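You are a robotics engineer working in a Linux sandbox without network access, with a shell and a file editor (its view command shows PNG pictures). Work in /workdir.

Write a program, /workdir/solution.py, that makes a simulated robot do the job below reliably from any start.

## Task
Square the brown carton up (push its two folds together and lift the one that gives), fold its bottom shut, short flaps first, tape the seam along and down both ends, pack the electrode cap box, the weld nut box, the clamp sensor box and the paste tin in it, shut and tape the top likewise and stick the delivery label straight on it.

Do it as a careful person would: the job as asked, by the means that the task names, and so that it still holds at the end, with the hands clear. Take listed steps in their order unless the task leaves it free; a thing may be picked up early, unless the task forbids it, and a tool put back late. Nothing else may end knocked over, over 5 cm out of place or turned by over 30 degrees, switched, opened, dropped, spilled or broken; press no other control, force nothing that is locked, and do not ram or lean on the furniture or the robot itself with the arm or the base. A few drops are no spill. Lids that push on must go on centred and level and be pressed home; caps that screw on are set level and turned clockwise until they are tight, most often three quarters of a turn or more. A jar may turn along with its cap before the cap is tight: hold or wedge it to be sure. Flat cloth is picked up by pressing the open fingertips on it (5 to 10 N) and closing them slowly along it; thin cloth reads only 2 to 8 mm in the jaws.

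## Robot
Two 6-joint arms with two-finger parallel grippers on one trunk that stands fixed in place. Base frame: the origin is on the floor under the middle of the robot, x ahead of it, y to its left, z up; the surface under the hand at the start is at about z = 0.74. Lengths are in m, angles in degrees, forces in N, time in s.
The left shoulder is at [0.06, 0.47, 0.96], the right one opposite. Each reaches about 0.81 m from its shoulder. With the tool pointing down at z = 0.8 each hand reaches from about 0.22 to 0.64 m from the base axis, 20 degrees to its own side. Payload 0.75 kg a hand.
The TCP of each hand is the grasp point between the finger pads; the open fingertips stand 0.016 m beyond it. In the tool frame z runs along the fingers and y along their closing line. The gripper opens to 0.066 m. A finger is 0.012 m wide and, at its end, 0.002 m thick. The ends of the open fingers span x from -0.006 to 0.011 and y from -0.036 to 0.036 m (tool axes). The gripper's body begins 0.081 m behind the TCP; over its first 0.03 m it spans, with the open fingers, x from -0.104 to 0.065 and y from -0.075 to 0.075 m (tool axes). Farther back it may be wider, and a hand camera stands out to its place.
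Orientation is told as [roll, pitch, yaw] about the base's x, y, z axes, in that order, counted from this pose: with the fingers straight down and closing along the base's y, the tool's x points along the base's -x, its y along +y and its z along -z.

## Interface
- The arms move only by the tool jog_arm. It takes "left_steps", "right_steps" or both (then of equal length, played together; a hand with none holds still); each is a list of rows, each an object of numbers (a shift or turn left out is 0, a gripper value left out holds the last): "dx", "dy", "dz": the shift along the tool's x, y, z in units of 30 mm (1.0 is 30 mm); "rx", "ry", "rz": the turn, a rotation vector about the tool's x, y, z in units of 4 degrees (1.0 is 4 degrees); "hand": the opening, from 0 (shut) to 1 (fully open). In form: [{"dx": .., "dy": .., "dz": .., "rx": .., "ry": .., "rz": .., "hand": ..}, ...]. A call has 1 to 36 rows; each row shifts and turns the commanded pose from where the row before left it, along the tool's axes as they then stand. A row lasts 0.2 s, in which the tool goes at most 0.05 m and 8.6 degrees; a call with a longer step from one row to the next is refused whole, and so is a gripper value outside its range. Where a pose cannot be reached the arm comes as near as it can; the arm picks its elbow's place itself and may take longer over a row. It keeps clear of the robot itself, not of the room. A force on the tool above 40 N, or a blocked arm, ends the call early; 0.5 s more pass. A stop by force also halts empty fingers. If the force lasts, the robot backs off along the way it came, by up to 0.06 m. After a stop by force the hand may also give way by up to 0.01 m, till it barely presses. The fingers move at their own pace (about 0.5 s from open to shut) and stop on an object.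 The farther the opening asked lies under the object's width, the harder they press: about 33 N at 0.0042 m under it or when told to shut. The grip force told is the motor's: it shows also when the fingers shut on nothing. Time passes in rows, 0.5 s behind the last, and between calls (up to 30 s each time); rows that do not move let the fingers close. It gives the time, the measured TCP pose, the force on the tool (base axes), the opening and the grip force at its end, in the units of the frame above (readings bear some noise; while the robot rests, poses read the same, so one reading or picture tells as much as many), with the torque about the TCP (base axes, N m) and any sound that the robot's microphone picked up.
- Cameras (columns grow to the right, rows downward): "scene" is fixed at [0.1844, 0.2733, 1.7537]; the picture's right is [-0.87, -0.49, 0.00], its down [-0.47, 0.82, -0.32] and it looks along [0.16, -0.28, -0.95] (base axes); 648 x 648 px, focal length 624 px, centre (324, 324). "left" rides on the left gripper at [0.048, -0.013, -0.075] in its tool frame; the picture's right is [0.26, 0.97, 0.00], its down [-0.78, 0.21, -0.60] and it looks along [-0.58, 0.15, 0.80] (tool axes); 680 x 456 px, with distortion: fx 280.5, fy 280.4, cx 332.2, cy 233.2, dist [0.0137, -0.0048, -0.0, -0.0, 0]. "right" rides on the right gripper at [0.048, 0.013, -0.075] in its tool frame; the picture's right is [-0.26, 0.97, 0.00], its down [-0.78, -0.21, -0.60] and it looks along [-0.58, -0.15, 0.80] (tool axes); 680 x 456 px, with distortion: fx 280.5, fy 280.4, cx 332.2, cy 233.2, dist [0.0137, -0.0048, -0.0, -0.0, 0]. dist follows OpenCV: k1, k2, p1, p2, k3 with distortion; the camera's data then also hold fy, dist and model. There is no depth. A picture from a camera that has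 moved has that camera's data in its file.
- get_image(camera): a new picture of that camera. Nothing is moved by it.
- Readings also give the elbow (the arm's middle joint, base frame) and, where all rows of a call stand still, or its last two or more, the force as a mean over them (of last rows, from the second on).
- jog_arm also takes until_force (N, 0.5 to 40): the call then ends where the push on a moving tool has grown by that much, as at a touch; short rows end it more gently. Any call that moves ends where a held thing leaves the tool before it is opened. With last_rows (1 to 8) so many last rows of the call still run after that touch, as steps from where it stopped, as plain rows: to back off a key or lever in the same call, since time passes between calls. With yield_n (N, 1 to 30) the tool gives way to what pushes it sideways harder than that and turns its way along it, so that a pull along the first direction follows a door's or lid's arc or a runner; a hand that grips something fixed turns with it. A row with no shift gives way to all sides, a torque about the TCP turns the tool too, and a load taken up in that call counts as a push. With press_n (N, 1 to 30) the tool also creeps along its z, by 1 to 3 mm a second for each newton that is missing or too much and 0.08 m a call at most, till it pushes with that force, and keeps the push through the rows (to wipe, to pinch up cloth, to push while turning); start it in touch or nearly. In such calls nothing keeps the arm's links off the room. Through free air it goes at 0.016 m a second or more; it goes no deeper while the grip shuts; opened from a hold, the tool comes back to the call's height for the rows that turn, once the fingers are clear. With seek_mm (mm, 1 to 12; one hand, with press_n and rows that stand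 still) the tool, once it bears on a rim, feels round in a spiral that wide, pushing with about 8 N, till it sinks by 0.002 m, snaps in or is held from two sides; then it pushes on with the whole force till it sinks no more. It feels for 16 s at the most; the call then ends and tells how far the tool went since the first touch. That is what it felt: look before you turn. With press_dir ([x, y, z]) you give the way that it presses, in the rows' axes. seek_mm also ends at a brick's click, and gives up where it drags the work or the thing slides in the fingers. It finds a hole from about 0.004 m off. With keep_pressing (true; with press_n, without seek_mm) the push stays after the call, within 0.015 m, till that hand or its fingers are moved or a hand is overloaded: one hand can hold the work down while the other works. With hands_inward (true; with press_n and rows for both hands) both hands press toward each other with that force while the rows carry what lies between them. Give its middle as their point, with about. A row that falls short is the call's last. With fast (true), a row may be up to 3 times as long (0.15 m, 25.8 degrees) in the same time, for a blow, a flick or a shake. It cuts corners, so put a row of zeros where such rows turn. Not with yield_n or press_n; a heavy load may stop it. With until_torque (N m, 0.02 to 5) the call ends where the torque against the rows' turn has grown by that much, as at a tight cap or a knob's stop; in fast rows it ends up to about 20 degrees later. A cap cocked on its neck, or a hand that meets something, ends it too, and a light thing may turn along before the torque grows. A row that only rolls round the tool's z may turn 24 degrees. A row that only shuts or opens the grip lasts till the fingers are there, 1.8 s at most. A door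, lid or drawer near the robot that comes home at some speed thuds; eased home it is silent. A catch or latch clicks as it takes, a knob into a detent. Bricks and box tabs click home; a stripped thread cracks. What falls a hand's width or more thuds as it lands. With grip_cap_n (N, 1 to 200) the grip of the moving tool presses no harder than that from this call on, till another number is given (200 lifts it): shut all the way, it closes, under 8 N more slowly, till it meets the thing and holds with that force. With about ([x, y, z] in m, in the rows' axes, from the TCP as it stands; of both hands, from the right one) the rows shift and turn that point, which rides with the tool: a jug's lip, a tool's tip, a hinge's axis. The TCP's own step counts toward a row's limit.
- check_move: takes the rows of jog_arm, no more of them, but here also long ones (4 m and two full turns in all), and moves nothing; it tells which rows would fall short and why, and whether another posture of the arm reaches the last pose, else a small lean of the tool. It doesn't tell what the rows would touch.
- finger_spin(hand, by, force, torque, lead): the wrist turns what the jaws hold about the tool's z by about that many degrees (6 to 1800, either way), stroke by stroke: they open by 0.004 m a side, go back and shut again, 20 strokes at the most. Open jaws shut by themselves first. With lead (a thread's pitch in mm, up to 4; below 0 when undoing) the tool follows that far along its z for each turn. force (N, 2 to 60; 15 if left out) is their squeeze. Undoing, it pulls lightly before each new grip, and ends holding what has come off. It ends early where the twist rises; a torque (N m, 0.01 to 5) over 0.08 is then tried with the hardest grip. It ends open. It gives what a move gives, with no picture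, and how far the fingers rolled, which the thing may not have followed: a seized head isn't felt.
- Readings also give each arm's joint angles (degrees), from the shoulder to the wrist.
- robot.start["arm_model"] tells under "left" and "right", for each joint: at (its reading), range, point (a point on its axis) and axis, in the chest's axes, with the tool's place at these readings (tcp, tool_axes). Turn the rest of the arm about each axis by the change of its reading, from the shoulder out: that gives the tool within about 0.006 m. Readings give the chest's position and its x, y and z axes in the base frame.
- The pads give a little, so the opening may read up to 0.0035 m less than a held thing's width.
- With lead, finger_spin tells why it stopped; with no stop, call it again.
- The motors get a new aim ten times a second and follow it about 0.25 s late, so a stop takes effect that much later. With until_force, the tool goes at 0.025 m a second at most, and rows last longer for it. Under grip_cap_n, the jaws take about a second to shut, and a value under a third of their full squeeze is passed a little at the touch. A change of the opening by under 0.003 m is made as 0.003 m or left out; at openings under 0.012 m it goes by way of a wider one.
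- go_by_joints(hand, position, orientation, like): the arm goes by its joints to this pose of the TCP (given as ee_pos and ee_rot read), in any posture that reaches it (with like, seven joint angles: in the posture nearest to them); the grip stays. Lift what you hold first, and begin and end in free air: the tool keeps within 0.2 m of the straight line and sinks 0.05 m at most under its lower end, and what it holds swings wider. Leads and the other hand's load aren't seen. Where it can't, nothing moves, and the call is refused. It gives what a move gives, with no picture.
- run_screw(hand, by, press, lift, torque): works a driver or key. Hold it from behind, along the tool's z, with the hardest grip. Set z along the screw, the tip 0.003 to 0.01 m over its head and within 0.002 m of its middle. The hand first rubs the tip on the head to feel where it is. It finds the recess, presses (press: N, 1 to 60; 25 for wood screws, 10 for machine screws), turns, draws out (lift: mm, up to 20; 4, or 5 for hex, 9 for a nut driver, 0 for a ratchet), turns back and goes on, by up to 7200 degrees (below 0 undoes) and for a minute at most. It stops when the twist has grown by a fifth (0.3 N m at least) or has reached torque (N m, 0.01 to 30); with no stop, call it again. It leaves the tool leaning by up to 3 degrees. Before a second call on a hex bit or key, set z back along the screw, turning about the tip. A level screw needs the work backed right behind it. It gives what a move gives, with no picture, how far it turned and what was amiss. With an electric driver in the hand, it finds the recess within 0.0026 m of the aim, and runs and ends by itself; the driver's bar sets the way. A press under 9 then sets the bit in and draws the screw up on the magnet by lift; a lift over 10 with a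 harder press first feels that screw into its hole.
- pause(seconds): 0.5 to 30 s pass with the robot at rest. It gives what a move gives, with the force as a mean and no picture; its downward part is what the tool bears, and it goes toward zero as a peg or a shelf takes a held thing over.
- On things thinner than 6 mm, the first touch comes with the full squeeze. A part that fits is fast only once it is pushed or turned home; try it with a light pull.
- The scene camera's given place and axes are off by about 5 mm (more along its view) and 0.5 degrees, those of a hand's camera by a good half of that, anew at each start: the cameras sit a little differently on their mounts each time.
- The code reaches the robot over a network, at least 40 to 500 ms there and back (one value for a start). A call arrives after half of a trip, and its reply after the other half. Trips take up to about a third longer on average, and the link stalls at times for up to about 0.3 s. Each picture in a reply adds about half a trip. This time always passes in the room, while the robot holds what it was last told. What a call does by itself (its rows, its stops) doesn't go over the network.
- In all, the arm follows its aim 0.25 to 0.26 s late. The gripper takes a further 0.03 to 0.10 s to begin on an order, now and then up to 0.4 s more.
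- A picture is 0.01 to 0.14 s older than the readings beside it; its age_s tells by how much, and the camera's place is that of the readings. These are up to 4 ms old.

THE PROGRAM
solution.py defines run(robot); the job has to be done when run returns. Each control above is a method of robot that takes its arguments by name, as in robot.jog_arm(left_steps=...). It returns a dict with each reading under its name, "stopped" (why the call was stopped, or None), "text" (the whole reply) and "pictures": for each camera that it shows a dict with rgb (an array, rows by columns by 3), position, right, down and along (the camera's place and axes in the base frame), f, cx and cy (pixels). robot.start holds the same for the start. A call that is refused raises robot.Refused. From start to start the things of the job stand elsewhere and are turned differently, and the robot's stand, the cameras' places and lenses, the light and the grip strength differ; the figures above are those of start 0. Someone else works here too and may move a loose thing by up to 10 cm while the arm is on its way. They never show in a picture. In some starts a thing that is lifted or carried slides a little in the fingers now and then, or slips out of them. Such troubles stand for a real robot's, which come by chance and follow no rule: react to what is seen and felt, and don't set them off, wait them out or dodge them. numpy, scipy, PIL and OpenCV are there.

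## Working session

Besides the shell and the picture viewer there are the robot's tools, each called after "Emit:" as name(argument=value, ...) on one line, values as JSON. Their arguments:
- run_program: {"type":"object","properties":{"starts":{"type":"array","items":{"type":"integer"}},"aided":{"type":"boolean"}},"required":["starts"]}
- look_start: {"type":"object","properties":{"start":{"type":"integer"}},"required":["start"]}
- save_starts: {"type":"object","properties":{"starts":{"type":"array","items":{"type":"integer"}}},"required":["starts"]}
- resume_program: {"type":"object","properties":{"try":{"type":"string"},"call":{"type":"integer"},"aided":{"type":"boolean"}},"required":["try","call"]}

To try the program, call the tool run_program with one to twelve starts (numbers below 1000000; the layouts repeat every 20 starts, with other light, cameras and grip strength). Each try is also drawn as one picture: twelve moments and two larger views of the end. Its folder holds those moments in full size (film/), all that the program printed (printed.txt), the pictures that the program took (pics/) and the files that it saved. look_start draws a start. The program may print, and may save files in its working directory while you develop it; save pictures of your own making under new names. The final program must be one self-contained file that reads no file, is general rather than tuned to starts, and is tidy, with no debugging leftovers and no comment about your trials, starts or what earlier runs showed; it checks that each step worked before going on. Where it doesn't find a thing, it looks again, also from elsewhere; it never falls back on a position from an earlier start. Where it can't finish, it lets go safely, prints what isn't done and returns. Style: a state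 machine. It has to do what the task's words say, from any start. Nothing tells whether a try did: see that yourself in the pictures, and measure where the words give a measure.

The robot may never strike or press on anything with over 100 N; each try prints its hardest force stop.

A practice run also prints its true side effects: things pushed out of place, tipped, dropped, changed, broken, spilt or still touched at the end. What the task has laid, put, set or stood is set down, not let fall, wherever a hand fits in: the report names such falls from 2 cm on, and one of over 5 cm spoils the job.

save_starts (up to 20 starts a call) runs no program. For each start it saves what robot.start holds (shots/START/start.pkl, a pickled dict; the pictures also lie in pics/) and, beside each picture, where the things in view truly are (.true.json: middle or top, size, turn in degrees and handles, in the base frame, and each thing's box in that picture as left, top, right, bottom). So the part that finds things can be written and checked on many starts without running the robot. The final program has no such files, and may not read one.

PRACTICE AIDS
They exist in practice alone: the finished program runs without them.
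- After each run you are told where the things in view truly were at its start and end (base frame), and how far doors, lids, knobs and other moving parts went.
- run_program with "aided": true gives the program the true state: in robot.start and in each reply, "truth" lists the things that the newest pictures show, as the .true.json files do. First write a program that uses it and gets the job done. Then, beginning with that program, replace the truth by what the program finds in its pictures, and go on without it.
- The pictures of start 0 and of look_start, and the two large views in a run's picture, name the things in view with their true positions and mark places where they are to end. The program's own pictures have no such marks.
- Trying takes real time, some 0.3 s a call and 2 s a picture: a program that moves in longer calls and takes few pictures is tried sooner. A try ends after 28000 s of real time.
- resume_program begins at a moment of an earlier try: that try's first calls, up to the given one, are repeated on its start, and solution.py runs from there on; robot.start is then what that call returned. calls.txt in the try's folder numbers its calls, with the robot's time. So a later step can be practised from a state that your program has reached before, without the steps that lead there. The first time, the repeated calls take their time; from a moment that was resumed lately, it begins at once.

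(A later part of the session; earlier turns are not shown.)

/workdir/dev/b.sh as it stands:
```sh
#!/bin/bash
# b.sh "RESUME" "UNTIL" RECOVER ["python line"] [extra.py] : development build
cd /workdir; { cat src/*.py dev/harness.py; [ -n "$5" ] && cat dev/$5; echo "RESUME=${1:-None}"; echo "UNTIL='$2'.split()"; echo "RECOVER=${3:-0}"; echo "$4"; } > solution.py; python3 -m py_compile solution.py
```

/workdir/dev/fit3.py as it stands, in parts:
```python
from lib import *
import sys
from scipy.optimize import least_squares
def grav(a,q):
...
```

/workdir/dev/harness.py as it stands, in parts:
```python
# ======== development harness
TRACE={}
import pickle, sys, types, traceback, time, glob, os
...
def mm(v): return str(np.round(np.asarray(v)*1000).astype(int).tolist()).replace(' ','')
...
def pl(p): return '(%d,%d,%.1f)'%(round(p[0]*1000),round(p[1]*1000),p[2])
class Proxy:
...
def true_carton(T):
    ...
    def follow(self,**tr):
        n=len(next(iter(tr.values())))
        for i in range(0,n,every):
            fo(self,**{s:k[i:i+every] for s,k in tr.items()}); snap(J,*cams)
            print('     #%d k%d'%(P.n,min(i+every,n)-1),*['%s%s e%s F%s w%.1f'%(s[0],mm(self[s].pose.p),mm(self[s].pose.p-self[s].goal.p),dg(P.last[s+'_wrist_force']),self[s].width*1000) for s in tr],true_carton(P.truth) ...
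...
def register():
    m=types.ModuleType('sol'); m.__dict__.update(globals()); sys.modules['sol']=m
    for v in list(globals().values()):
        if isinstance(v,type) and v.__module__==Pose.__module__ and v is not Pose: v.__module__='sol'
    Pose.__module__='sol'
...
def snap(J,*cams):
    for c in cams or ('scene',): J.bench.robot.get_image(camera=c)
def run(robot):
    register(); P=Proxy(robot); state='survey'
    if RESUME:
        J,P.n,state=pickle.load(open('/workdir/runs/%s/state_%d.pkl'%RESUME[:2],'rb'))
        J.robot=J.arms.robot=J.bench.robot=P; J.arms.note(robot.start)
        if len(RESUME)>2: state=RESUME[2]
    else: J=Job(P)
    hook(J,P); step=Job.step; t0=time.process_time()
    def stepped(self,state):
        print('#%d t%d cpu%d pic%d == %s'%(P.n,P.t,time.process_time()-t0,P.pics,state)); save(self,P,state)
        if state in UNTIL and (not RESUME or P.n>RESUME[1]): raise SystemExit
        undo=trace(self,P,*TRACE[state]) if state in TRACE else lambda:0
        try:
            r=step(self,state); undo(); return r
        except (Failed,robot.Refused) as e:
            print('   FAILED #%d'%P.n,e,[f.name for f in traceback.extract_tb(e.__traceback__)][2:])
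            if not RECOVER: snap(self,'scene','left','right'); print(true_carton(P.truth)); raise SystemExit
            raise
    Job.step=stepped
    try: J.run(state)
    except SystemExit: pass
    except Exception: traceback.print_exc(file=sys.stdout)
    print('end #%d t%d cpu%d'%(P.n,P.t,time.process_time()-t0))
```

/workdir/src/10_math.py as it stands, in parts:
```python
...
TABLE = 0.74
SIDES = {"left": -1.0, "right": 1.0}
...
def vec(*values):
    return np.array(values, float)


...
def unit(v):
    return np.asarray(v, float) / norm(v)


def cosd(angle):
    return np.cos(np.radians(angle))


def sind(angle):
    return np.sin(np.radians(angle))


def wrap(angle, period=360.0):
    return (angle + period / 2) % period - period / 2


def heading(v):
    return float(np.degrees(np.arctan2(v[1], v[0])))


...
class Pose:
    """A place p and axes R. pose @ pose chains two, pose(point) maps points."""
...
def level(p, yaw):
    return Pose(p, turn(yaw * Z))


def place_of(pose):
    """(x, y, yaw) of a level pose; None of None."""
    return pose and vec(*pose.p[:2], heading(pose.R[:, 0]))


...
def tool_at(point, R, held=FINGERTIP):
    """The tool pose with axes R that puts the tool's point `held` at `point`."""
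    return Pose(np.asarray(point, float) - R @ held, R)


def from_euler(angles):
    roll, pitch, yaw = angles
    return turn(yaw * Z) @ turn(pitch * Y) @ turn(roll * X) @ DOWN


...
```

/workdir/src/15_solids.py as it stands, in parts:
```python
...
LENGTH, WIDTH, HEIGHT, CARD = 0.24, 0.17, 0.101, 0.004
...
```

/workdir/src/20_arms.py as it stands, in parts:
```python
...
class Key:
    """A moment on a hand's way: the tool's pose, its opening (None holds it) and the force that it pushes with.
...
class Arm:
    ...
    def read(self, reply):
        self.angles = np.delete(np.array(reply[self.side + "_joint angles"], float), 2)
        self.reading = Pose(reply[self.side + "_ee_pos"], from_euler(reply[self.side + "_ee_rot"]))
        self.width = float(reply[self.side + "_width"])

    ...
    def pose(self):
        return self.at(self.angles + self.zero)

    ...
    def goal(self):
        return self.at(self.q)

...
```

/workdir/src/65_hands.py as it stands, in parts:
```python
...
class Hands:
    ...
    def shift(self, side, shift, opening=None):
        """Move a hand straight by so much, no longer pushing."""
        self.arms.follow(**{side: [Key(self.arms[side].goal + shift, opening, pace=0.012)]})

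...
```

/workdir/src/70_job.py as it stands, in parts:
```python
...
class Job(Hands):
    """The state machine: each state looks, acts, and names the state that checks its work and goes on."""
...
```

Emit:
resume_program(try="061_start7", call=155, aided=true)

```text
start 7: the program ran to its end; ended at 450 s after 66 calls; force stops 0; side effects: spares back bottom is still touched; spares front bottom is still touched; picture: runs/063_start7/film.png
truly, at the start (base frame, m): brown carton middle [0.335, -0.165, 0.742], turned -90.0 degrees; electrode cap box middle [0.25, 0.025, 0.754], turned -2.0 degrees; brown carton inside top [0.29, -0.165, 0.828], turned -90.0 degrees; weld nut box middle [0.396, 0.162, 0.759], turned -178.0 degrees; clamp sensor box middle [0.402, 0.024, 0.757], turned 55.0 degrees; paste tin middle [0.276, 0.214, 0.758], turned 58.0 degrees; delivery label middle [0.5, 0.075, 0.815], turned -90.0 degrees; brown carton back top flap middle [0.429, -0.335, 0.752], turned to 0.0 degrees (shut 90.0, open 0.0); brown carton back wall middle [0.335, -0.335, 0.752], turned to 178.0 degrees (shut 90.0, open 0.0); leaflet middle [0.669, -0.27, 0.873], turned -90.0 degrees; brown carton front top flap middle [0.429, -0.165, 0.742], turned to 0.0 degrees (shut 90.0, open 0.0); brown carton left top flap middle [0.425, -0.13, 0.749], turned to 0.0 degrees (shut 90.0, open 0.0); brown carton left wall middle [0.335, -0.13, 0.749], turned to 2.0 degrees (shut 90.0, open 0.0); brown carton back bottom flap middle [0.241, -0.335, 0.752], turned to 0.0 degrees (shut 90.0, open 0.0); red tape gun middle [0.374, -0.566, 0.769], turned 10.0 degrees; brown carton front bottom flap middle [0.241, -0.165, 0.742], turned to 0.0 degrees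 (shut 90.0, open 0.0)
truly, at the end (base frame, m): brown carton middle [0.303, -0.189, 0.876], turned -82.0 degrees; electrode cap box middle [0.407, 0.243, 0.754], turned 0.0 degrees; brown carton inside top [0.389, -0.177, 0.921], turned -82.0 degrees; weld nut box middle [0.396, 0.162, 0.759], turned -178.0 degrees; clamp sensor box middle [0.285, 0.321, 0.757], turned 0.0 degrees; paste tin middle [0.276, 0.214, 0.758], turned 58.0 degrees; delivery label middle [0.5, 0.075, 0.815], turned -90.0 degrees; brown carton left bottom flap middle [0.379, -0.099, 0.923], turned to 90.0 degrees (shut 90.0, open 0.0); brown carton left wall middle [0.373, -0.056, 0.876], turned to 90.0 degrees (shut 90.0, open 0.0); brown carton front bottom flap middle [0.346, -0.183, 0.927], turned to 90.3 degrees (shut 90.0, open 0.0); brown carton back bottom flap middle [0.433, -0.171, 0.927], turned to 90.3 degrees (shut 90.0, open 0.0); brown carton back wall middle [0.476, -0.165, 0.876], turned to 90.0 degrees (shut 90.0, open 0.0); brown carton left top flap middle [0.373, -0.057, 0.786], turned to -0.0 degrees (shut 90.0, open 0.0); brown carton right bottom flap middle [0.4, -0.255, 0.923], turned to 90.0 degrees (shut 90.0, open 0.0); brown carton right wall middle [0.406, -0.298, 0.876], turned to 90.0 degrees (shut 90.0, open 0.0); brown carton front top flap middle [0.303, -0.189, 0.783], turned to -0.7 degrees (shut 90.0, open 0.0)
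truly, parts that move: brown carton back top flap turns from 90 (shut) to 0 (open) degrees: 0 at the start, -3 to 3.5 on the way, 3.1 at the end; brown carton back wall turns from 90 (shut) to 0 (open) degrees: 178 at the start, 89.9 to 178 on the way, 90 at the end; brown carton front top flap turns from 90 (shut) to 0 (open) degrees: 0 at the start, -0.7 to 0 on the way, -0.7 at the end; brown carton left top flap turns from 90 (shut) to 0 (open) degrees: 0 at the start, 0 to 0 on the way, -0 at the end; brown carton left wall turns from 90 (shut) to 0 (open) degrees: 2 at the start, 2 to 90.1 on the way, 90 at the end; brown carton back bottom flap turns from 90 (shut) to 0 (open) degrees: 0 at the start, 0 to 90.3 on the way, 90.3 at the end; brown carton front bottom flap turns from 90 (shut) to 0 (open) degrees: 0 at the start, 0 to 90.3 on the way, 90.3 at the end; brown carton left bottom flap turns from 90 (shut) to 0 (open) degrees: 88.4 at the start, 82.1 to 90 on the way, 90 at the end
#155 t0 cpu0 pic0 == fold_long
   #155 enter r 1.0 20
   #158 t395 carton ok (380,-177,10.3) sp89 [32,84,3,89] | (382,-176,10.9) z876 sp87.7 b[30,81,0,88]
     #161 k0 r[488,-326,1011] e[-1,-1,0] F[15,-1,-2] w40.0 (382,-176,10.9) z876 sp87.7 b[30,81,0,88]
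     #164 k1 r[480,-280,994] e[-2,-2,1] F[12,-1,-3] w40.0 (382,-176,10.9) z876 sp87.7 b[30,81,0,88]
     #168 k0 r[467,-281,993] e[-1,-1,2] F[11,0,3] w2.6 (380,-176,9.2) z877 sp89.4 b[21,82,13,84]
     #171 k1 r[456,-285,991] e[0,-2,4] F[11,1,6] w3.7 (378,-178,8.5) z877 sp89.9 b[18,82,19,82]
     #174 k2 r[447,-287,989] e[2,-2,10] F[11,-1,12] w6.4 (373,-179,7.5) z876 sp89.9 b[20,83,21,83]
     #177 k3 r[441,-288,986] e[5,-2,17] F[9,-1,20] w9.3 (372,-180,7.5) z876 sp89.9 b[24,84,26,84] t[0,0,-2,0]
     #180 k4 r[427,-289,958] e[-1,-1,0] F[2,1,7] w2.6 (388,-176,7.6) z876 sp90.1 b[24,88,62,88] t[0,0,4,0]
     #183 k5 r[422,-290,943] e[-1,-1,-2] F[3,0,7] w2.5 (389,-177,8.0) z876 sp90.1 b[24,89,74,89] t[0,0,3,0]
   #183 enter l 1.0 42
     #187 k0 l[320,-91,1012] e[-1,-2,1] F[-6,12,-2] w65.8 (388,-177,7.5) z876 sp90.1 b[24,89,74,89] t[0,0,3,0]
     #190 k1 l[338,-87,999] e[-1,0,-2] F[-8,12,-1] w65.8 (388,-177,7.5) z876 sp90.1 b[24,89,74,89] t[0,0,3,0]
     #193 k2 l[342,-87,996] e[-3,-2,-2] F[-8,13,-2] w65.8 (388,-177,7.5) z876 sp90.1 b[28,89,74,89] t[0,0,3,0]
     #196 k3 l[346,-87,990] e[-4,-3,-2] F[-1,2,5] w65.8 (388,-177,7.5) z876 sp90.1 b[34,89,74,89] t[0,0,3,0]
     #199 k4 l[349,-86,983] e[-5,-3,-3] F[0,-3,7] w65.9 (388,-177,7.5) z876 sp90.1 b[41,89,74,89] t[0,0,3,0]
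     #202 k5 l[350,-86,975] e[-8,-3,-3] F[0,-2,9] w65.9 (388,-177,7.5) z876 sp90.1 b[48,89,74,89] t[0,0,3,0]
     #205 k6 l[354,-85,969] e[-6,-2,-3] F[0,-3,10] w65.9 (388,-177,7.5) z876 sp90.1 b[57,89,74,89] t[0,0,3,0]
     #208 k7 l[354,-85,965] e[-7,-3,0] F[2,-4,14] w65.7 (388,-177,7.5) z876 sp90.1 b[61,89,75,89] t[0,0,3,0]
     #211 k8 l[355,-85,963] e[-7,-3,5] F[0,-1,17] w65.6 (389,-177,7.6) z876 sp90.1 b[64,89,76,89] t[0,0,3,0]
     #215 k0 r[414,-339,949] e[-2,-1,-1] F[3,1,-6] w12.5 (390,-177,8.0) z876 sp90.1 b[68,89,79,89] t[0,0,3,0]
     #218 k0 l[357,-85,944] e[-5,-2,0] F[5,-8,26] w64.9 (389,-177,7.8) z876 sp90.0 b[90,90,90,90] t[0,0,3,0]
   #221 t448 carton ok (384,-179,7.2) sp91 [90,90,94,89] | (389,-177,7.8) z876 sp90.0 b[90,90,90,90] t[-1,0,3,0]
#221 t448 cpu1 pic42 == fetch_gun
end #221 t448 cpu1
```

```bash
cd /workdir; python3 - <<'E'
p='dev/harness.py'; s=open(p).read()
s=s.replace('''    register(); P=Proxy(robot)''','''    sys.stdout=open('log.txt','w',buffering=1)
    register(); P=Proxy(robot)''')
s=s.replace('''    print('end #%d t%d cpu%d'%(P.n,P.t,time.process_time()-t0))''','''    print('end #%d t%d cpu%d'%(P.n,P.t,time.process_time()-t0)); sys.stdout=OUT''')
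s=s.replace("TRACE={}","import sys\nTRACE={}; OUT=sys.stdout")
open(p,'w').write(s)
E
dev/b.sh "('061_start7',54)" "stand" 0 "TRACE={'square':(2,('scene',))}"
```

```text
(no output)
```

Emit:
resume_program(try="061_start7", call=54, aided=true)

```text
start 7: the program ran to its end; ended at 177 s after 21 calls; force stops 1, the hardest at 40 N; side effects: none; picture: runs/064_start7/film.png
truly, at the start (base frame, m): brown carton middle [0.335, -0.165, 0.742], turned -90.0 degrees; electrode cap box middle [0.25, 0.025, 0.754], turned -2.0 degrees; brown carton inside top [0.29, -0.165, 0.828], turned -90.0 degrees; weld nut box middle [0.396, 0.162, 0.759], turned -178.0 degrees; clamp sensor box middle [0.402, 0.024, 0.757], turned 55.0 degrees; paste tin middle [0.276, 0.214, 0.758], turned 58.0 degrees; delivery label middle [0.5, 0.075, 0.815], turned -90.0 degrees; brown carton back top flap middle [0.429, -0.335, 0.752], turned to 0.0 degrees (shut 90.0, open 0.0); brown carton back wall middle [0.335, -0.335, 0.752], turned to 178.0 degrees (shut 90.0, open 0.0); leaflet middle [0.669, -0.27, 0.873], turned -90.0 degrees; brown carton front top flap middle [0.429, -0.165, 0.742], turned to 0.0 degrees (shut 90.0, open 0.0); brown carton left top flap middle [0.425, -0.13, 0.749], turned to 0.0 degrees (shut 90.0, open 0.0); brown carton left wall middle [0.335, -0.13, 0.749], turned to 2.0 degrees (shut 90.0, open 0.0); brown carton back bottom flap middle [0.241, -0.335, 0.752], turned to 0.0 degrees (shut 90.0, open 0.0); red tape gun middle [0.374, -0.566, 0.769], turned 10.0 degrees; brown carton front bottom flap middle [0.241, -0.165, 0.742], turned to 0.0 degrees (shut 90.0, open 0.0)
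truly, at the end (base frame, m): brown carton middle [0.339, -0.165, 0.742], turned -89.0 degrees; electrode cap box middle [0.407, 0.243, 0.754], turned 0.0 degrees; brown carton inside top [0.294, -0.166, 0.829], turned -89.0 degrees; weld nut box middle [0.396, 0.162, 0.759], turned -178.0 degrees; clamp sensor box middle [0.285, 0.321, 0.757], turned 0.0 degrees; paste tin middle [0.276, 0.214, 0.758], turned 58.0 degrees; delivery label middle [0.5, 0.075, 0.815], turned -90.0 degrees; brown carton left wall middle [0.338, -0.13, 0.749], turned to 2.0 degrees (shut 90.0, open 0.0); brown carton left bottom flap middle [0.248, -0.132, 0.748], turned to 0.2 degrees (shut 90.0, open 0.0); brown carton front bottom flap middle [0.245, -0.167, 0.742], turned to -0.0 degrees (shut 90.0, open 0.0); brown carton left top flap middle [0.428, -0.128, 0.748], turned to 0.2 degrees (shut 90.0, open 0.0); brown carton back wall middle [0.343, -0.335, 0.752], turned to 178.0 degrees (shut 90.0, open 0.0); red tape gun middle [0.374, -0.566, 0.769], turned 10.0 degrees; brown carton front top flap middle [0.433, -0.163, 0.742], turned to 0.1 degrees (shut 90.0, open 0.0); brown carton back bottom flap middle [0.249, -0.337, 0.751], turned to 0.4 degrees (shut 90.0, open 0.0); brown carton back top flap middle [0.437, -0.333, 0.751], turned to 0.4 degrees (shut 90.0, open 0.0)
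truly, parts that move: brown carton back top flap turns from 90 (shut) to 0 (open) degrees: 0 at the start, 0 to 0.4 on the way, 0.4 at the end; brown carton back wall turns from 90 (shut) to 0 (open) degrees: 178 at the start, 178 to 178 on the way, 178 at the end; brown carton front top flap turns from 90 (shut) to 0 (open) degrees: 0 at the start, 0 to 0.1 on the way, 0.1 at the end; brown carton left top flap turns from 90 (shut) to 0 (open) degrees: 0 at the start, 0 to 0.2 on the way, 0.2 at the end; brown carton left wall turns from 90 (shut) to 0 (open) degrees: 2 at the start, 2 to 2.1 on the way, 2 at the end; brown carton back bottom flap turns from 90 (shut) to 0 (open) degrees: 0 at the start, 0 to 0.4 on the way, 0.4 at the end; brown carton front bottom flap turns from 90 (shut) to 0 (open) degrees: 0 at the start, 0 to 0 on the way, -0 at the end; brown carton left bottom flap turns from 90 (shut) to 0 (open) degrees: 0 at the start, 0 to 0.2 on the way, 0.2 at the end
```

```bash
cd /workdir; cat runs/064_start7/log.txt | cut -c1-150
```

```text
#54 t0 cpu0 pic0 == square
   #54 enter l 1.0 (P[340,-198,740][180,0,-180],0,-0.03) r 1.0 (P[340,-198,740][180,0,-180],0,-0.01)
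   #59 t157 flat_carton ok (328,-252,-0.2) sp2 [0,0,0,0] | (335,-250,0.0) z747 sp2.0
     #61 k1 l[303,-21,756] e[1,1,1] F[-5,8,5] w0.0 r[320,-479,757] e[0,-1,1] F[2,-2,5] w0.0 (335,-250,0.0) z747 sp2.0
     #63 k3 l[298,-39,756] e[-4,-2,2] F[-4,22,6] w0.0 r[318,-462,755] e[-2,3,-1] F[8,-14,-4] w0.0 (334,-251,0.7) z747 sp2.0
     #65 k5 l[298,-39,757] e[-4,-3,2] F[-4,20,5] w0.0 r[317,-461,772] e[-3,2,-1] F[6,-14,-8] w0.0 (332,-251,0.2) z755 sp2.0
     #67 k7 l[300,-39,756] e[-2,-2,2] F[-7,17,4] w0.0 r[319,-459,795] e[-1,-1,0] F[0,-11,-8] w0.0 (334,-250,0.5) z767 sp2.0
     #69 k9 l[302,-37,756] e[0,-1,2] F[-5,13,5] w0.0 r[321,-451,834] e[1,-10,0] F[-1,-13,-6] w0.0 (336,-245,0.2) z785 sp2.0
     #71 k11 l[302,-36,755] e[-2,6,0] F[-14,32,14] w0.0 r[326,-440,870] e[3,-21,0] F[-1,-19,-2] w0.0 (339,-239,1.0) z803 sp2.1
   STOP #72 t175 stopped in row 3 (left hand): the force on the tool passed its limit at 40 N (the readings are from after the stop); the commanded po
   FAILED #72 stopped in row 3 (left hand): the force on the tool passed its limit at 40 N (the readings are from after the stop); the commanded pose 
(341,-250,1.4) z747 sp2.0
end #75 t175 cpu0
```

```bash
cd /workdir; cat > dev/x1.py <<'E'
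def exp(self):
    arms,b,P=self.arms,self.bench,self.robot
    snap(self); 
    def und():
        t=P.truth['brown carton']; return level((t['centre'][0]-0.007,t['centre'][1]-0.002,TABLE),t['yaw']+90)
    def trial(wl,hl,wr,hr,F):
        U=und()
        def key(side,angle,force,gap=0,height=0,down=2,pace=0.008):
            upper=vec(-0.02,-LENGTH/2-WIDTH*cosd(angle),0.004+WIDTH*sind(angle)); lower=vec(-0.02,LENGTH/2,0.004)
            push=SIDES[side]*force*unit(lower-upper)
            if side=='left':
                edge=vec(0.0025,-wl/2-0.002,0.016); h=(wl+0.004)*0.5 if hl is None else hl
                return Key(U@tool_at(lower+(0,gap,h-0.004+height),from_euler((-30,0,0)),edge),wl,U.R@(push-Z*down*(hl is None)),pace)
            if wr is None:
                return Key(U@tool_at(upper-(0,0.005+gap,0.011-height),from_euler((10-0.15*angle,0,0)),vec(0.0025,0,0.016)),0,U.R@push,pace)
            edge=vec(0.0025,wr/2+0.002,0.016); h=(wr+0.004)*0.5 if hr is None else hr
            return Key(U@tool_at(upper+(0,-gap,h-0.01+height),from_euler((30,0,0)),edge),wr,U.R@(push-Z*down*(hr is None)*(angle<3)),pace)
        def go(*a): arms.follow(**{s:[key(s,*k) for k in a] for s in SIDES})
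        def rd():
            snap(self); l,r=arms.left,arms.right
            return 'eL%s eR%s F%d/%d sp%s'%(mm(l.pose.p-l.goal.p),mm(r.pose.p-r.goal.p),P.last['left_wrist_force'][1],P.last['right_wrist_force'][1],P.truth['brown carton left wall']['now'])
        go((2,0,0.012,0.012,0),(2,0,0.01,0,3)); o=[]
        go((2,0,0,0,3,0.004),(2,F),(2,F),(7,F),(7,F)); o.append(rd())
        go((12,F),(12,F)); o.append(rd())
        go((12,6),(2,6),(2,0),(2,0,0.012,0.005,0)); snap(self)
        print('#%d'%P.n,wl,hl,wr,hr,F,*o,'rest',true_carton(P.truth))
    for a in TRIALS:
        try: trial(*a)
        except Failed as e: print(a,e); self.shift('left',vec(0,0.02,0.02)); self.shift('right',vec(0,-0.02,0.02)); snap(self)
Job.exp=exp
TRIALS=[(0,None,None,None,15),(0.004,None,None,None,15),(0.008,None,None,None,15),(0.004,None,0.016,None,15),(0.004,None,0.012,None,15),(0.004,None,0.02,None,15),(0,None,0.016,None,15),(0.008,None,0.016,None,15),(0.004,None,0.016,None,8),(0.004,None,None,None,8)]
E
dev/b.sh "('061_start7',54,'pre')" "" 0 "Job.pre=lambda s:(s.enter(*s.opening_ways()),'exp')[1]" x1.py
```

```text
(no output)
```

Emit:
resume_program(try="061_start7", call=54, aided=true)

```text
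start 7: the program ran to its end; ended at 158 s after 3 calls; force stops 0; side effects: none; picture: runs/065_start7/film.png
truly, at the start (base frame, m): brown carton middle [0.335, -0.165, 0.742], turned -90.0 degrees; electrode cap box middle [0.25, 0.025, 0.754], turned -2.0 degrees; brown carton inside top [0.29, -0.165, 0.828], turned -90.0 degrees; weld nut box middle [0.396, 0.162, 0.759], turned -178.0 degrees; clamp sensor box middle [0.402, 0.024, 0.757], turned 55.0 degrees; paste tin middle [0.276, 0.214, 0.758], turned 58.0 degrees; delivery label middle [0.5, 0.075, 0.815], turned -90.0 degrees; brown carton back top flap middle [0.429, -0.335, 0.752], turned to 0.0 degrees (shut 90.0, open 0.0); brown carton back wall middle [0.335, -0.335, 0.752], turned to 178.0 degrees (shut 90.0, open 0.0); leaflet middle [0.669, -0.27, 0.873], turned -90.0 degrees; brown carton front top flap middle [0.429, -0.165, 0.742], turned to 0.0 degrees (shut 90.0, open 0.0); brown carton left top flap middle [0.425, -0.13, 0.749], turned to 0.0 degrees (shut 90.0, open 0.0); brown carton left wall middle [0.335, -0.13, 0.749], turned to 2.0 degrees (shut 90.0, open 0.0); brown carton back bottom flap middle [0.241, -0.335, 0.752], turned to 0.0 degrees (shut 90.0, open 0.0); red tape gun middle [0.374, -0.566, 0.769], turned 10.0 degrees; brown carton front bottom flap middle [0.241, -0.165, 0.742], turned to 0.0 degrees (shut 90.0, open 0.0)
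truly, at the end (base frame, m): electrode cap box middle [0.407, 0.243, 0.754], turned 0.0 degrees; brown carton inside top [0.29, -0.165, 0.828], turned -90.0 degrees; weld nut box middle [0.396, 0.162, 0.759], turned -178.0 degrees; clamp sensor box middle [0.285, 0.321, 0.757], turned 0.0 degrees; paste tin middle [0.276, 0.214, 0.758], turned 58.0 degrees; delivery label middle [0.5, 0.075, 0.815], turned -90.0 degrees; red tape gun middle [0.374, -0.566, 0.769], turned 10.0 degrees; brown carton left wall middle [0.335, -0.13, 0.749], turned to 2.0 degrees (shut 90.0, open 0.0); brown carton right wall middle [0.335, -0.37, 0.745], turned to 2.0 degrees (shut 90.0, open 0.0); brown carton left bottom flap middle [0.245, -0.13, 0.749], turned to 0.0 degrees (shut 90.0, open 0.0); brown carton right bottom flap middle [0.245, -0.37, 0.745], turned to -0.0 degrees (shut 90.0, open 0.0); brown carton back wall middle [0.335, -0.335, 0.752], turned to 178.0 degrees (shut 90.0, open 0.0); brown carton front bottom flap middle [0.241, -0.165, 0.742], turned to 0.0 degrees (shut 90.0, open 0.0); brown carton left top flap middle [0.425, -0.13, 0.749], turned to 0.0 degrees (shut 90.0, open 0.0); brown carton back bottom flap middle [0.241, -0.335, 0.752], turned to 0.0 degrees (shut 90.0, open 0.0); brown carton back top flap middle [0.429, -0.335, 0.752], turned to 0.0 degrees (shut 90.0, open 0.0)
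truly, parts that move: brown carton back top flap turns from 90 (shut) to 0 (open) degrees: 0 at the start, 0 to 0 on the way, 0 at the end; brown carton back wall turns from 90 (shut) to 0 (open) degrees: 178 at the start, 178 to 178 on the way, 178 at the end; brown carton front top flap turns from 90 (shut) to 0 (open) degrees: 0 at the start, 0 to 0 on the way, 0 at the end; brown carton left top flap turns from 90 (shut) to 0 (open) degrees: 0 at the start, 0 to 0 on the way, 0 at the end; brown carton left wall turns from 90 (shut) to 0 (open) degrees: 2 at the start, 2 to 2 on the way, 2 at the end; brown carton back bottom flap turns from 90 (shut) to 0 (open) degrees: 0 at the start, 0 to 0 on the way, 0 at the end; brown carton front bottom flap turns from 90 (shut) to 0 (open) degrees: 0 at the start, 0 to 0 on the way, 0 at the end; brown carton left bottom flap turns from 90 (shut) to 0 (open) degrees: 0 at the start, 0 to 0 on the way, 0 at the end
```

```bash
cd /workdir; cat runs/065_start7/log.txt | cut -c1-170
```

```text
#54 t0 cpu0 pic0 == pre
   #54 enter l 1.0 (P[340,-198,740][180,0,-180],0,-0.03) r 1.0 (P[340,-198,740][180,0,-180],0,-0.01)
#56 t157 cpu0 pic0 == exp
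Traceback (most recent call last):
  File "solution.py", line 1927, in run
    try: J.run(state)
         ~~~~~^^^^^^^
  File "solution.py", line 1815, in run
    state = self.step(state)
  File "solution.py", line 1921, in stepped
    r=step(self,state); undo(); return r
  File "solution.py", line 1811, in step
    return getattr(self, state)()
           ~~~~~~~~~~~~~~~~~~~~^^
  File "solution.py", line 1958, in exp
    try: trial(*a)
         ~~~~~^^^^
  File "solution.py", line 1937, in trial
    U=und()
  File "solution.py", line 1935, in und
    t=P.truth['brown carton']; return level((t['centre'][0]-0.007,t['centre'][1]-0.002,TABLE),t['yaw']+90)
      ~~~~~~~^^^^^^^^^^^^^^^^
KeyError: 'brown carton'
end #57 t157 cpu0
```

```bash
cd /workdir; python3 - <<'E'
p='dev/x1.py'; s=open(p).read()
s=s.replace("t=P.truth['brown carton']; return level((t['centre'][0]-0.007,t['centre'][1]-0.002,TABLE),t['yaw']+90)",
"t=P.truth['brown carton left wall']; return level((t['pivot'][0]-0.007,t['pivot'][1]-0.002,TABLE),wrap(heading(t['axis']),180))@Pose((0,0.17*cosd(t['now'])-0.12,0))")
s=s.replace("true_carton(P.truth))","P.truth['brown carton left wall']['now'],pl(place_of(und())))")
open(p,'w').write(s)
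E
dev/b.sh "('061_start7',54,'pre')" "" 0 "Job.pre=lambda s:(s.enter(*s.opening_ways()),'exp')[1]" x1.py
```

```text
(no output)
```

Emit:
resume_program(try="061_start7", call=54, aided=true)

```text
start 7: the program ran to its end; ended at 266 s after 73 calls; force stops 0; side effects: none; picture: runs/066_start7/film.png
truly, at the start (base frame, m): brown carton middle [0.335, -0.165, 0.742], turned -90.0 degrees; electrode cap box middle [0.25, 0.025, 0.754], turned -2.0 degrees; brown carton inside top [0.29, -0.165, 0.828], turned -90.0 degrees; weld nut box middle [0.396, 0.162, 0.759], turned -178.0 degrees; clamp sensor box middle [0.402, 0.024, 0.757], turned 55.0 degrees; paste tin middle [0.276, 0.214, 0.758], turned 58.0 degrees; delivery label middle [0.5, 0.075, 0.815], turned -90.0 degrees; brown carton back top flap middle [0.429, -0.335, 0.752], turned to 0.0 degrees (shut 90.0, open 0.0); brown carton back wall middle [0.335, -0.335, 0.752], turned to 178.0 degrees (shut 90.0, open 0.0); leaflet middle [0.669, -0.27, 0.873], turned -90.0 degrees; brown carton front top flap middle [0.429, -0.165, 0.742], turned to 0.0 degrees (shut 90.0, open 0.0); brown carton left top flap middle [0.425, -0.13, 0.749], turned to 0.0 degrees (shut 90.0, open 0.0); brown carton left wall middle [0.335, -0.13, 0.749], turned to 2.0 degrees (shut 90.0, open 0.0); brown carton back bottom flap middle [0.241, -0.335, 0.752], turned to 0.0 degrees (shut 90.0, open 0.0); red tape gun middle [0.374, -0.566, 0.769], turned 10.0 degrees; brown carton front bottom flap middle [0.241, -0.165, 0.742], turned to 0.0 degrees (shut 90.0, open 0.0)
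truly, at the end (base frame, m): electrode cap box middle [0.407, 0.243, 0.754], turned 0.0 degrees; brown carton inside top [0.298, -0.096, 0.829], turned -93.0 degrees; weld nut box middle [0.396, 0.162, 0.759], turned -178.0 degrees; clamp sensor box middle [0.285, 0.321, 0.757], turned 0.0 degrees; paste tin middle [0.276, 0.214, 0.758], turned 58.0 degrees; delivery label middle [0.5, 0.075, 0.815], turned -90.0 degrees; brown carton right wall middle [0.333, -0.303, 0.745], turned to 2.0 degrees (shut 90.0, open 0.0); brown carton left wall middle [0.344, -0.063, 0.749], turned to 2.0 degrees (shut 90.0, open 0.0); brown carton right bottom flap middle [0.243, -0.299, 0.745], turned to 0.5 degrees (shut 90.0, open 0.0); brown carton left bottom flap middle [0.254, -0.059, 0.749], turned to -0.3 degrees (shut 90.0, open 0.0); brown carton back wall middle [0.335, -0.268, 0.752], turned to 178.0 degrees (shut 90.0, open 0.0); brown carton left top flap middle [0.434, -0.067, 0.748], turned to 0.6 degrees (shut 90.0, open 0.0); brown carton back bottom flap middle [0.241, -0.264, 0.752], turned to -0.2 degrees (shut 90.0, open 0.0); brown carton front bottom flap middle [0.249, -0.094, 0.742], turned to 0.6 degrees (shut 90.0, open 0.0); red tape gun middle [0.374, -0.565, 0.769], turned 9.0 degrees; brown carton back top flap middle [0.429, -0.272, 0.752], turned to 0.0 degrees (shut 90.0, open 0.0)
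truly, parts that move: brown carton back top flap turns from 90 (shut) to 0 (open) degrees: 0 at the start, -0.1 to 0.1 on the way, 0 at the end; brown carton back wall turns from 90 (shut) to 0 (open) degrees: 178 at the start, 177.8 to 178 on the way, 178 at the end; brown carton front top flap turns from 90 (shut) to 0 (open) degrees: 0 at the start, -0.3 to 0.7 on the way, -0.2 at the end; brown carton left top flap turns from 90 (shut) to 0 (open) degrees: 0 at the start, -3.2 to 0.6 on the way, 0.6 at the end; brown carton left wall turns from 90 (shut) to 0 (open) degrees: 2 at the start, 2 to 2.2 on the way, 2 at the end; brown carton back bottom flap turns from 90 (shut) to 0 (open) degrees: 0 at the start, -0.2 to 0.3 on the way, -0.2 at the end; brown carton front bottom flap turns from 90 (shut) to 0 (open) degrees: 0 at the start, 0 to 0.6 on the way, 0.6 at the end; brown carton left bottom flap turns from 90 (shut) to 0 (open) degrees: 0 at the start, -0.3 to 0 on the way, -0.3 at the end
```

```bash
cd /workdir; cat runs/066_start7/log.txt | cut -c1-170
```

```text
#54 t0 cpu0 pic0 == pre
   #54 enter l 1.0 (P[340,-198,740][180,0,-180],0,-0.03) r 1.0 (P[340,-198,740][180,0,-180],0,-0.01)
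#56 t157 cpu0 pic0 == exp
#64 0 None None None 15 eL[-2,-2,0] eR[-3,1,1] F24/-15 sp2.0 eL[-3,-1,-1] eR[-4,0,0] F23/-15 sp2.0 rest 2.0 (329,-169,-0.6)
#71 0.004 None None None 15 eL[-2,-1,-1] eR[-2,1,0] F19/-13 sp2.0 eL[-2,-2,0] eR[-2,0,0] F21/-16 sp2.0 rest 2.0 (329,-170,-0.6)
#78 0.008 None None None 15 eL[-3,-2,0] eR[-2,1,0] F22/-14 sp2.0 eL[-3,-2,0] eR[-3,0,0] F24/-15 sp2.0 rest 2.0 (328,-172,-1.1)
#85 0.004 None 0.016 None 15 eL[-3,-1,0] eR[-1,3,2] F26/-17 sp2.2 eL[-3,-1,0] eR[-1,1,2] F24/-18 sp2.2 rest 2.0 (330,-160,-1.1)
#92 0.004 None 0.012 None 15 eL[-1,0,0] eR[-1,3,2] F21/-16 sp2.0 eL[-1,0,1] eR[-1,1,2] F23/-18 sp2.0 rest 2.0 (332,-147,-1.1)
#99 0.004 None 0.02 None 15 eL[-11,-9,3] eR[-4,11,2] F14/-9 sp2.0 eL[-11,-9,4] eR[-4,9,1] F15/-11 sp2.0 rest 2.0 (335,-134,-1.1)
#106 0 None 0.016 None 15 eL[0,0,2] eR[-1,3,1] F21/-15 sp2.0 eL[0,0,2] eR[-1,1,2] F24/-16 sp2.0 rest 2.0 (339,-119,-0.6)
#113 0.008 None 0.016 None 15 eL[-5,-1,0] eR[-1,3,2] F24/-15 sp2.0 eL[-5,-1,0] eR[-2,1,1] F24/-16 sp2.0 rest 2.0 (340,-106,-1.1)
#120 0.004 None 0.016 None 8 eL[-3,0,0] eR[-1,1,0] F13/-7 sp2.0 eL[-3,0,0] eR[-1,0,1] F12/-8 sp2.0 rest 2.0 (336,-98,-2.3)
#127 0.004 None None None 8 eL[-4,-1,0] eR[-1,1,0] F12/-6 sp2.0 eL[-5,-1,-1] eR[0,0,0] F13/-8 sp2.0 rest 2.0 (335,-100,-2.3)
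end #127 t265 cpu0
```

```bash
cd /workdir; for e in e3 e4 e5 e6 e7 e9 e10; do for r in runs/0[0-3]*; do if diff -q <(tail -n $(wc -l < dev/$e.py) $r/solution.py) dev/$e.py >/dev/null; then echo $e $r; fi; done; done; cat dev/e7.py; cat dev/e10.py | head -30
```

```text
e3 runs/005_start4
e4 runs/006_start5
e4 runs/006_start7
e5 runs/015_start7
e6 runs/016_start7
e7 runs/019_start7
e9 runs/023_start7
e10 runs/025_start3
def run(robot):
    d=D3(robot,7,16)
    d.go(left=camlook('left',V(0.30,0.22,1.02),V(0.34,-0.25,0.76),-Z),right=gunpose((0.335,-0.20,0.82),Y,-38))
    d.go(right=gunpose((0.335,-0.20,0.754),Y,-38),v=0.008); gs(d,'a','')
    d.take(robot.pause(seconds=2))
    d.go(right=gunpose((0.335,-0.14,0.754),Y,-38),v=0.008); gs(d,'b','')
    d.go(right=gunpose((0.335,-0.10,0.83),Y,-10),v=0.015); gs(d,'c','sl')
    d.go(right=[gunpose((0.335,-0.28,0.82),Y,55),gunpose((0.335,-0.28,0.754),Y,55)],v=0.015); gs(d,'d','')
    d.go(right=gunpose((0.335,-0.20,0.754),Y,55),v=0.008); gs(d,'e','l')
    d.go(right=gunpose((0.335,-0.19,0.84),Y,55),v=0.015); gs(d,'f','sl')
    d.go(right=[gunpose((0.335,-0.12,0.84),Y,10),gunpose((0.335,-0.12,0.754),Y,10)],v=0.015)
    d.go(right=gunpose((0.335,-0.22,0.754),Y,10),v=0.008); gs(d,'g','')
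    d.go(right=gunpose((0.335,-0.25,0.84),Y,10),v=0.015); gs(d,'h','sl')
def run(robot):
    d=Dev(robot); rng=np.random.default_rng(2); log=[]
    qc={a:ikn(a,*d.cmd[a],d.q(a)) for a in SG}
    def notes(r,tag):
        t=[l for l in r['text'].split('\n') if not l.startswith(('left_','right_','chest','time','truth')) and 'allow a turn' not in l]
        if t: print(tag,t)
    def absolute(a):
        p,R=fk(a,qc[a])[:2]; t0=d.last['time']
        r=robot.go_by_joints(hand=a,position=p.tolist(),orientation=torpy(R).tolist(),like=np.insert(qc[a],2,0).tolist()); q0=d.q(a); d.take(r); notes(r,'gbj'); print(a,'dt',r['time']-t0,(d.q(a)-q0).round(1),(d.q(a)-qc[a]).round(1)); d.cmd[a]=(p,R)
    def move(T):
        paths={}
        for a,q in T.items(): paths[a]=jpath(a,qc[a],q)
        n=max(map(len,paths.values()))
        r=d.play({a:P+[P[-1]]*(n-len(P)) for a,P in paths.items()}); notes(r,len(log)//2)
        for a in T: log.append((a,qc[a].copy(),T[a].copy(),d.q(a),d.F(a),r['stopped'])); qc[a]=T[a]
    for a in SG: absolute(a)
    for ph in (0,1):
        yl,yr=((0.15,0.35),(-0.3,-0.1)) if ph==0 else ((-0.15,0.05),(-0.6,-0.45))
        for k in range(8):
            T={}
            for a,yy in (('left',yl),('right',yr)):
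                while True:
                    p=V(rng.uniform(.3,.45),rng.uniform(*yy),rng.uniform(.9,1.02)); R=rot(Z,rng.uniform(-15,15))@side(SG[a],rng.uniform(10,80))@rot(Z,rng.uniform(-80,80))
                    q=ikn(a,p,R,qc[a])
                    if q is not None and 25<q[4]<100 and q[2]>35 and abs(q[3])<130 and abs(q[5])<145 and q[1]<55: break
                T[a]=q
            move(T)
            for s in (2,2,0.6): move({a:qc[a]+rng.choice([-1,1],6)*s*rng.uniform(0.7,1.3,6)*V(1,1,1,2,2,2) for a in SG})
    for a in SG: print((d.q(a)-qc[a]).round(1)); absolute(a)
    pickle.dump(log,open('log.pkl','wb'))
```

```bash
cd /workdir; for e in e11 e12 e13 e14; do for r in runs/0[2-3]*; do if diff -q <(tail -n $(wc -l < dev/$e.py) $r/solution.py) dev/$e.py >/dev/null; then echo $e $r; fi; done; done; cut -c1-150 runs/005_start4/printed.txt | head -16; echo; cut -c1-150 runs/006_start5/printed.txt | head -14; grep -n "opening_way\|def sq\|15, *12\|15,12" dev/e1*.py | head -5; tail -22 dev/e4.py
```

```text
e11 runs/030_start7
e12 runs/031_start7
e13 runs/033_start7
e14 runs/036_start7
[array([ 33.5142,  25.7255, 118.3621, 127.9524,  88.2068,  14.4376]), array([  33.5142,   25.7255,  118.3621,  -52.0476,  -88.2068, -165.5624])]
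 t=6 | l p=[0.361 0.082 1.032] e=[1 0 4] r=[-143   65  -51] F=[0 0 4] w=0.0660 | r p=[ 0.359 -0.119  0.985] e=[-1  1  5] r=[0 0 0] F=[2 3 4] w=0.0660
 t=9 | l p=[0.36  0.082 1.032] e=[1 0 4] r=[-143   65  -51] F=[0 0 4] w=0.0660 | r p=[ 0.36  -0.119  0.984] e=[0 1 4] r=[ 0  0 90] F=[-3 -3  0] w=0.06
 t=11 | l p=[0.361 0.082 1.032] e=[1 0 3] r=[-143   65  -51] F=[1 0 4] w=0.0660 | r p=[ 0.36  -0.119  0.983] e=[0 1 3] r=[ 0  0 90] F=[4 3 3] w=0.0000
 t=17 | l p=[0.36  0.082 1.031] e=[1 0 3] r=[-143   65  -51] F=[0 1 3] w=0.0660 | r p=[ 0.36  -0.119  0.982] e=[0 1 2] r=[  0   0 -90] F=[3 3 3] w=0.0
 t=20 | l p=[0.36  0.082 1.031] e=[1 0 2] r=[-144   65  -51] F=[-1  1  2] w=0.0660 | r p=[ 0.359 -0.12   0.982] e=[-1  0  2] r=[0 0 0] F=[0 0 1] w=0.0

def sample(a,rng,n):
    out=[]; s=SG[a]
    while len(out)<n:
        q=V(rng.uniform(0,70),rng.uniform(-40,45),rng.uniform(50,140),rng.uniform(-80,80),rng.uniform(20,115),rng.uniform(-120,150))
        p,R,e,w=fk(a,q)
        if not(0.28<p[0]<0.5 and 0.9<p[2]<1.15 and w[2]>1.0 and w[0]<0.5 and (-0.5<p[1]<0.0 if a=='right' else -0.15<p[1]<0.3)): continue
        c=p+R@V(0.048,0.013*s,-0.075); al=R@unit(V(-0.58,-0.15*s,0.80)+0.3*V(0.78,0.21*s,0.6))
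        t=V(0.5,-0.2,0.78) if a=='right' else V(0.5,-0.08,0.78)
        if unit(t-c)@al<np.cos(np.radians(28)): continue
        out.append(q)
    o=[out.pop(0)]
    while out:
        k=np.argmin([np.abs(q-o[-1]).max() for q in out]); o.append(out.pop(k))
    return o
def run(robot):
    d=Dev(robot); rng=np.random.default_rng(1)
    park={'left':(V(0.3,0.45,1.05),rpy(0,0,0)),'right':(V(0.3,-0.6,1.05),rpy(0,0,0))}
    goq(d,**park); d.pic('scene','scene')
    for a in ('right','left'):
        for i,q in enumerate(sample(a,rng,30)):
            goq(d,**{a:q}); d.take(robot.pause(seconds=0.5)); d.pic(a,'%s%02d'%(a,i))
        goq(d,**{a:park[a]})
```

```bash
cd /workdir; cat dev/e11.py; cut -c1-170 runs/030_start7/printed.txt | head -20; ls runs | sed -n 3,34p | tr '\n' ' '; cat dev/e2b.py | tail -25
```

```text
def run(robot):
    d=DA(robot,7)
    d.pics(); h=0.122
    c=d.box(); g=c+Z*0.025
    def both(g,gap,roll=0):
        return dict(left=tool_at(g+Y*(h+gap/1000),lean('left',50,70)),right=tool_at(g-Y*(h+gap/1000),turn((roll-90)*Y)@lean('right',78,180)))
    op={'left':0,'right':0.055}
    d.travel(**both(g+Z*0.07,40),openings=op)
    d.move(**both(g,25),step=0.02,openings=op); d.pics()
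    d.move(**both(g,2),step=0.006); d.st('touch')
    d.move(**both(g,2),rows=4,pushes={'left':-14*Y,'right':14*Y}); d.st('sq')
    g=V(0.36,-0.19,0.94)
    d.move(**both(g,2),step=0.01); d.st('up')
    for a in (30,60,90):
        d.move(**both(g,2,a),swing=5); d.st(a)
    d.pics('a')
    g[2]=0.877
    d.move(**both(g,2,90),step=0.008); d.pics(); d.st('down')
    d.move(**both(g,2,90),rows=3,pushes={'left':0*Y,'right':0*Y})
    d.move(**both(g,30,90),step=0.006); d.pics('b','srl'); d.st('free')
    for k,u in d.T.items():
        if 'wall' in k or 'flap' in k or k=='brown carton': print(k,u.get('centre'),u.get('size'),u.get('now'))
touch t70 L e[-1,0,1] r[0,0,0] F[-6,10,4] R e[0,-1,0] r[0,0,0] F[4,-2,-1] box[352,-202,829] -91.0 0 Lw:88
sq t72 L e[1,-1,2] r[0,0,0] F[-7,24,4] R e[0,1,0] r[0,0,0] F[3,-14,0] box[352,-202,829] -91.0 0 Lw:90
up t74 L e[-6,-2,-4] r[0,0,-1] F[0,13,-9] R e[0,-1,-1] r[0,0,0] F[7,-17,-8] box[356,-192,912] -89.0 1 Lw:89
30 t76 L e[-4,-1,-3] r[0,0,0] F[0,14,-8] R e[-1,0,0] r[0,0,0] F[-2,-15,-8] box[342,-192,917] -90.0 30 Lw:88
60 t78 L e[-4,-2,-1] r[0,0,-1] F[0,11,-8] R e[-1,0,1] r[0,0,0] F[-1,-15,-7] box[334,-192,929] -89.0 60 Lw:88
90 t80 L e[-4,-2,-1] r[0,0,-1] F[0,12,-6] R e[0,0,1] r[0,0,0] F[-9,-12,2] box[330,-192,944] -88.0 90 Lw:88
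down t83 L e[-3,-2,2] r[0,0,-1] F[2,12,4] R e[1,-1,2] r[0,0,0] F[-6,-15,5] box[332,-192,882] -88.0 90 Lw:87
free t87 L e[0,0,-1] r[0,0,0] F[8,-12,-5] R e[-1,1,1] r[0,0,0] F[-7,3,4] box[333,-191,876] -88.0 90 Lw:88
brown carton [0.246, -0.191, 0.876] [0.24, 0.101, 0.004] None
right wall [0.338, -0.313, 0.876] None 87.5
left wall [0.328, -0.069, 0.876] None 87.5
left bottom flap [0.328, -0.069, 0.966] None 0.0
right bottom flap [0.338, -0.313, 0.966] None -0.0
right top flap [0.338, -0.313, 0.787] None -0.0
left top flap [0.328, -0.069, 0.787] None 0.0
back wall [0.42, -0.191, 0.876] None 92.5
back bottom flap [0.42, -0.191, 0.97] None 0.0
back top flap [0.42, -0.191, 0.783] None 0.0
front bottom flap [0.246, -0.191, 0.97] None 0.1
004_start7 005_start4 006_start5 006_start7 007_start7 008_start7 009_start7 010_start7 011_start7 012_start7 013_start7 014_start7 015_start7 016_start7 017_start7 018_start7 019_start7 020_start7 021_start7 022_start7 023_start7 024_start3 024_start7 025_start3 026_start7 027_start7 028_start7 029_start7 030_start7 031_start7 032_start7 033_start7 def run(robot):
    d=D3(robot,7,13)
    d.pic('scene'); d.st()
    R=rpy(0,0,0)
    d.go(right=tip((0.235,-0.25,0.95),R)); 
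    d.go(right=tip((0.235,-0.25,0.865),R)); d.st('',arms='r')
    for z in (0.85,0.84,0.83,0.865,0.82,0.81,0.865):
        d.go(right=tip((0.235,-0.25,z),R),v=0.01); d.st(z,'r')
    d.pics('a','sr')
    d.go(right=tip((0.235,-0.25,1.0),R)); 
    for k,u in d.truth.items():
        if 'now' in u: print(k,u['centre'],u['pivot'],u.get('handles'),u['now'])
```

```bash
cd /workdir; for r in 007 008 009 010 011 012 013; do echo "== $r $(grep -c . runs/${r}_start7/printed.txt)"; awk '/^def run/{f=1} f' runs/${r}_start7/solution.py | head -3 | cut -c1-120; done; awk '/^def run/{f=1} f' runs/007_start7/solution.py | cut -c1-200; cut -c1-190 runs/007_start7/printed.txt | head -24
```

```text
== 007 14
def run(robot):
    d=Dev2(robot,7)
    RL,RR=rpy(-25,0,0),rpy(14,0,0)
== 008 15
def run(robot):
    d=Dev2(robot,7)
    d.pic('scene')
== 009 12
def run(robot):
    d=Dev2(robot,7)
    x=0.33
== 010 21
def run(robot):
    d=Dev2(robot,7)
    d.pic('scene')
== 011 20
def run(robot):
    d=D3(robot,7)
    x=0.325
== 012 14
def run(robot):
    d=D3(robot,7,11)
    d.pic('scene')
== 013 7
def run(robot):
    d=D3(robot,7,12)
    d.pic('scene'); d.st()
def run(robot):
    d=Dev2(robot,7)
    RL,RR=rpy(-25,0,0),rpy(14,0,0)
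    x=0.325
    d.go(right=tip((x,-0.47,0.86),RR),left=tip((x,-0.033,0.86),RL),hand={'left':0,'right':0})
    d.pic('scene')
    for z in (0.76,0.745,0.738):
        d.go(right=tip((x,-0.47,z),RR),left=tip((x,-0.033,z),RL),v=0.02);d.show()
    K=['brown carton','left wall']
    for k in range(1,5):
        d.go(right=tip((x,-0.47+0.005*k,0.739),RR),left=tip((x,-0.033-0.004*k,0.739),RL),v=0.003);d.show(keys=K)
    d.pic('right','r2');d.pic('left','l2');d.pic('scene','s2')
    for a in (4,8,12,16,22,30,40):
        c=V(x,-0.285-0.17*np.cos(np.radians(a))+0.006,0.736+0.17*np.sin(np.radians(a)))
        d.go(right=tip(c,rpy(14+a,0,0)),left=tip((x,-0.049,0.739),RL),v=0.005);d.show(keys=K)
    d.pic('right','r3');d.pic('left','l3');d.pic('scene','s3')
 t=5 | l p=[ 0.326 -0.029  0.782] e=[ 1 -3  7] r=[-26  -1   0] F=[ 1 -2  4] w=0.0000 | r p=[ 0.331 -0.473  0.78 ] e=[6 1 4] r=[13  0  0] F=[ 3 -2  4] w=0.0000
 t=6 | l p=[ 0.325 -0.028  0.765] e=[ 0 -2  6] r=[-26  -1   0] F=[-2  2  5] w=0.0000 | r p=[ 0.331 -0.472  0.765] e=[6 2 4] r=[13  0  0] F=[ 2 -1  5] w=0.0000
 t=7 | l p=[ 0.325 -0.028  0.759] e=[ 0 -2  6] r=[-26  -1   0] F=[-2  2  5] w=0.0000 | r p=[ 0.33  -0.472  0.757] e=[5 2 3] r=[13  0  0] F=[ 1 -2  5] w=0.0000
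 t=8 | l p=[ 0.326 -0.029  0.756] e=[1 1 2] r=[-26  -1   0] F=[-7 11  4] w=0.0000 | r p=[ 0.33  -0.466  0.757] e=[5 3 2] r=[13  0  0] F=[ 5 -1  0] w=0.0000 | brown carton ([0.335, -0.165, 0.
 t=9 | l p=[ 0.326 -0.034  0.756] e=[1 1 3] r=[-26  -1   0] F=[-7 11  3] w=0.0000 | r p=[ 0.33  -0.462  0.756] e=[5 2 2] r=[13  0  0] F=[ 5 -2  0] w=0.0000 | brown carton ([0.335, -0.165, 0.
 t=11 | l p=[ 0.326 -0.037  0.756] e=[1 2 2] r=[-25  -1   0] F=[-7 12  4] w=0.0000 | r p=[ 0.329 -0.459  0.756] e=[4 0 1] r=[13  0  0] F=[ 6 -4 -1] w=0.0000 | brown carton ([0.335, -0.164, 0
 t=12 | l p=[ 0.328 -0.037  0.755] e=[3 5 1] r=[-25  -1   0] F=[-10  18   7] w=0.0000 | r p=[ 0.329 -0.459  0.756] e=[ 4 -5  1] r=[13  0  0] F=[ 5 -9  2] w=0.0000 | brown carton ([0.336, -0.
 t=14 | l p=[ 0.329 -0.037  0.755] e=[4 5 1] r=[-25  -1   0] F=[-8 18  7] w=0.0000 | r p=[ 0.326 -0.459  0.761] e=[ 1 -5 -2] r=[16  1 -1] F=[-1 -7 -7] w=0.0000 | brown carton ([0.336, -0.164
 t=16 | l p=[ 0.329 -0.037  0.755] e=[4 5 1] r=[-25  -1   0] F=[-7 16  7] w=0.0000 | r p=[ 0.324 -0.458  0.772] e=[-1 -5 -3] r=[20  1 -1] F=[-2 -6 -7] w=0.0000 | brown carton ([0.335, -0.164
 t=17 | l p=[ 0.329 -0.037  0.755] e=[4 5 1] r=[-25  -1   0] F=[-6 15  8] w=0.0000 | r p=[ 0.325 -0.458  0.784] e=[ 0 -6 -2] r=[24  1 -1] F=[-2 -7 -7] w=0.0000 | brown carton ([0.336, -0.164
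 t=19 | l p=[ 0.329 -0.037  0.755] e=[4 5 1] r=[-25  -1   0] F=[-6 16  8] w=0.0000 | r p=[ 0.325 -0.458  0.794] e=[ 0 -7 -3] r=[28  2 -1] F=[-2 -8 -7] w=0.0000 | brown carton ([0.336, -0.164
 t=20 | l p=[ 0.329 -0.037  0.755] e=[4 5 1] r=[-25  -1   0] F=[-7 14  8] w=0.0000 | r p=[ 0.326 -0.456  0.811] e=[  1 -10  -2] r=[34  2 -1] F=[ -2 -10  -6] w=0.0000 | brown carton ([0.336, 
 t=22 | l p=[ 0.33  -0.037  0.755] e=[5 5 1] r=[-25  -1   0] F=[-6 15  7] w=0.0000 | r p=[ 0.329 -0.453  0.831] e=[  4 -16  -1] r=[41  2 -2] F=[ -1 -15  -1] w=0.0000 | brown carton ([0.337, 
 t=24 | l p=[ 0.33  -0.037  0.755] e=[5 5 1] r=[-25  -1   0] F=[-6 15  9] w=0.0000 | r p=[ 0.333 -0.448  0.856] e=[  8 -25   1] r=[51  1 -3] F=[ -4 -21   8] w=0.0000 | brown carton ([0.339, 
```

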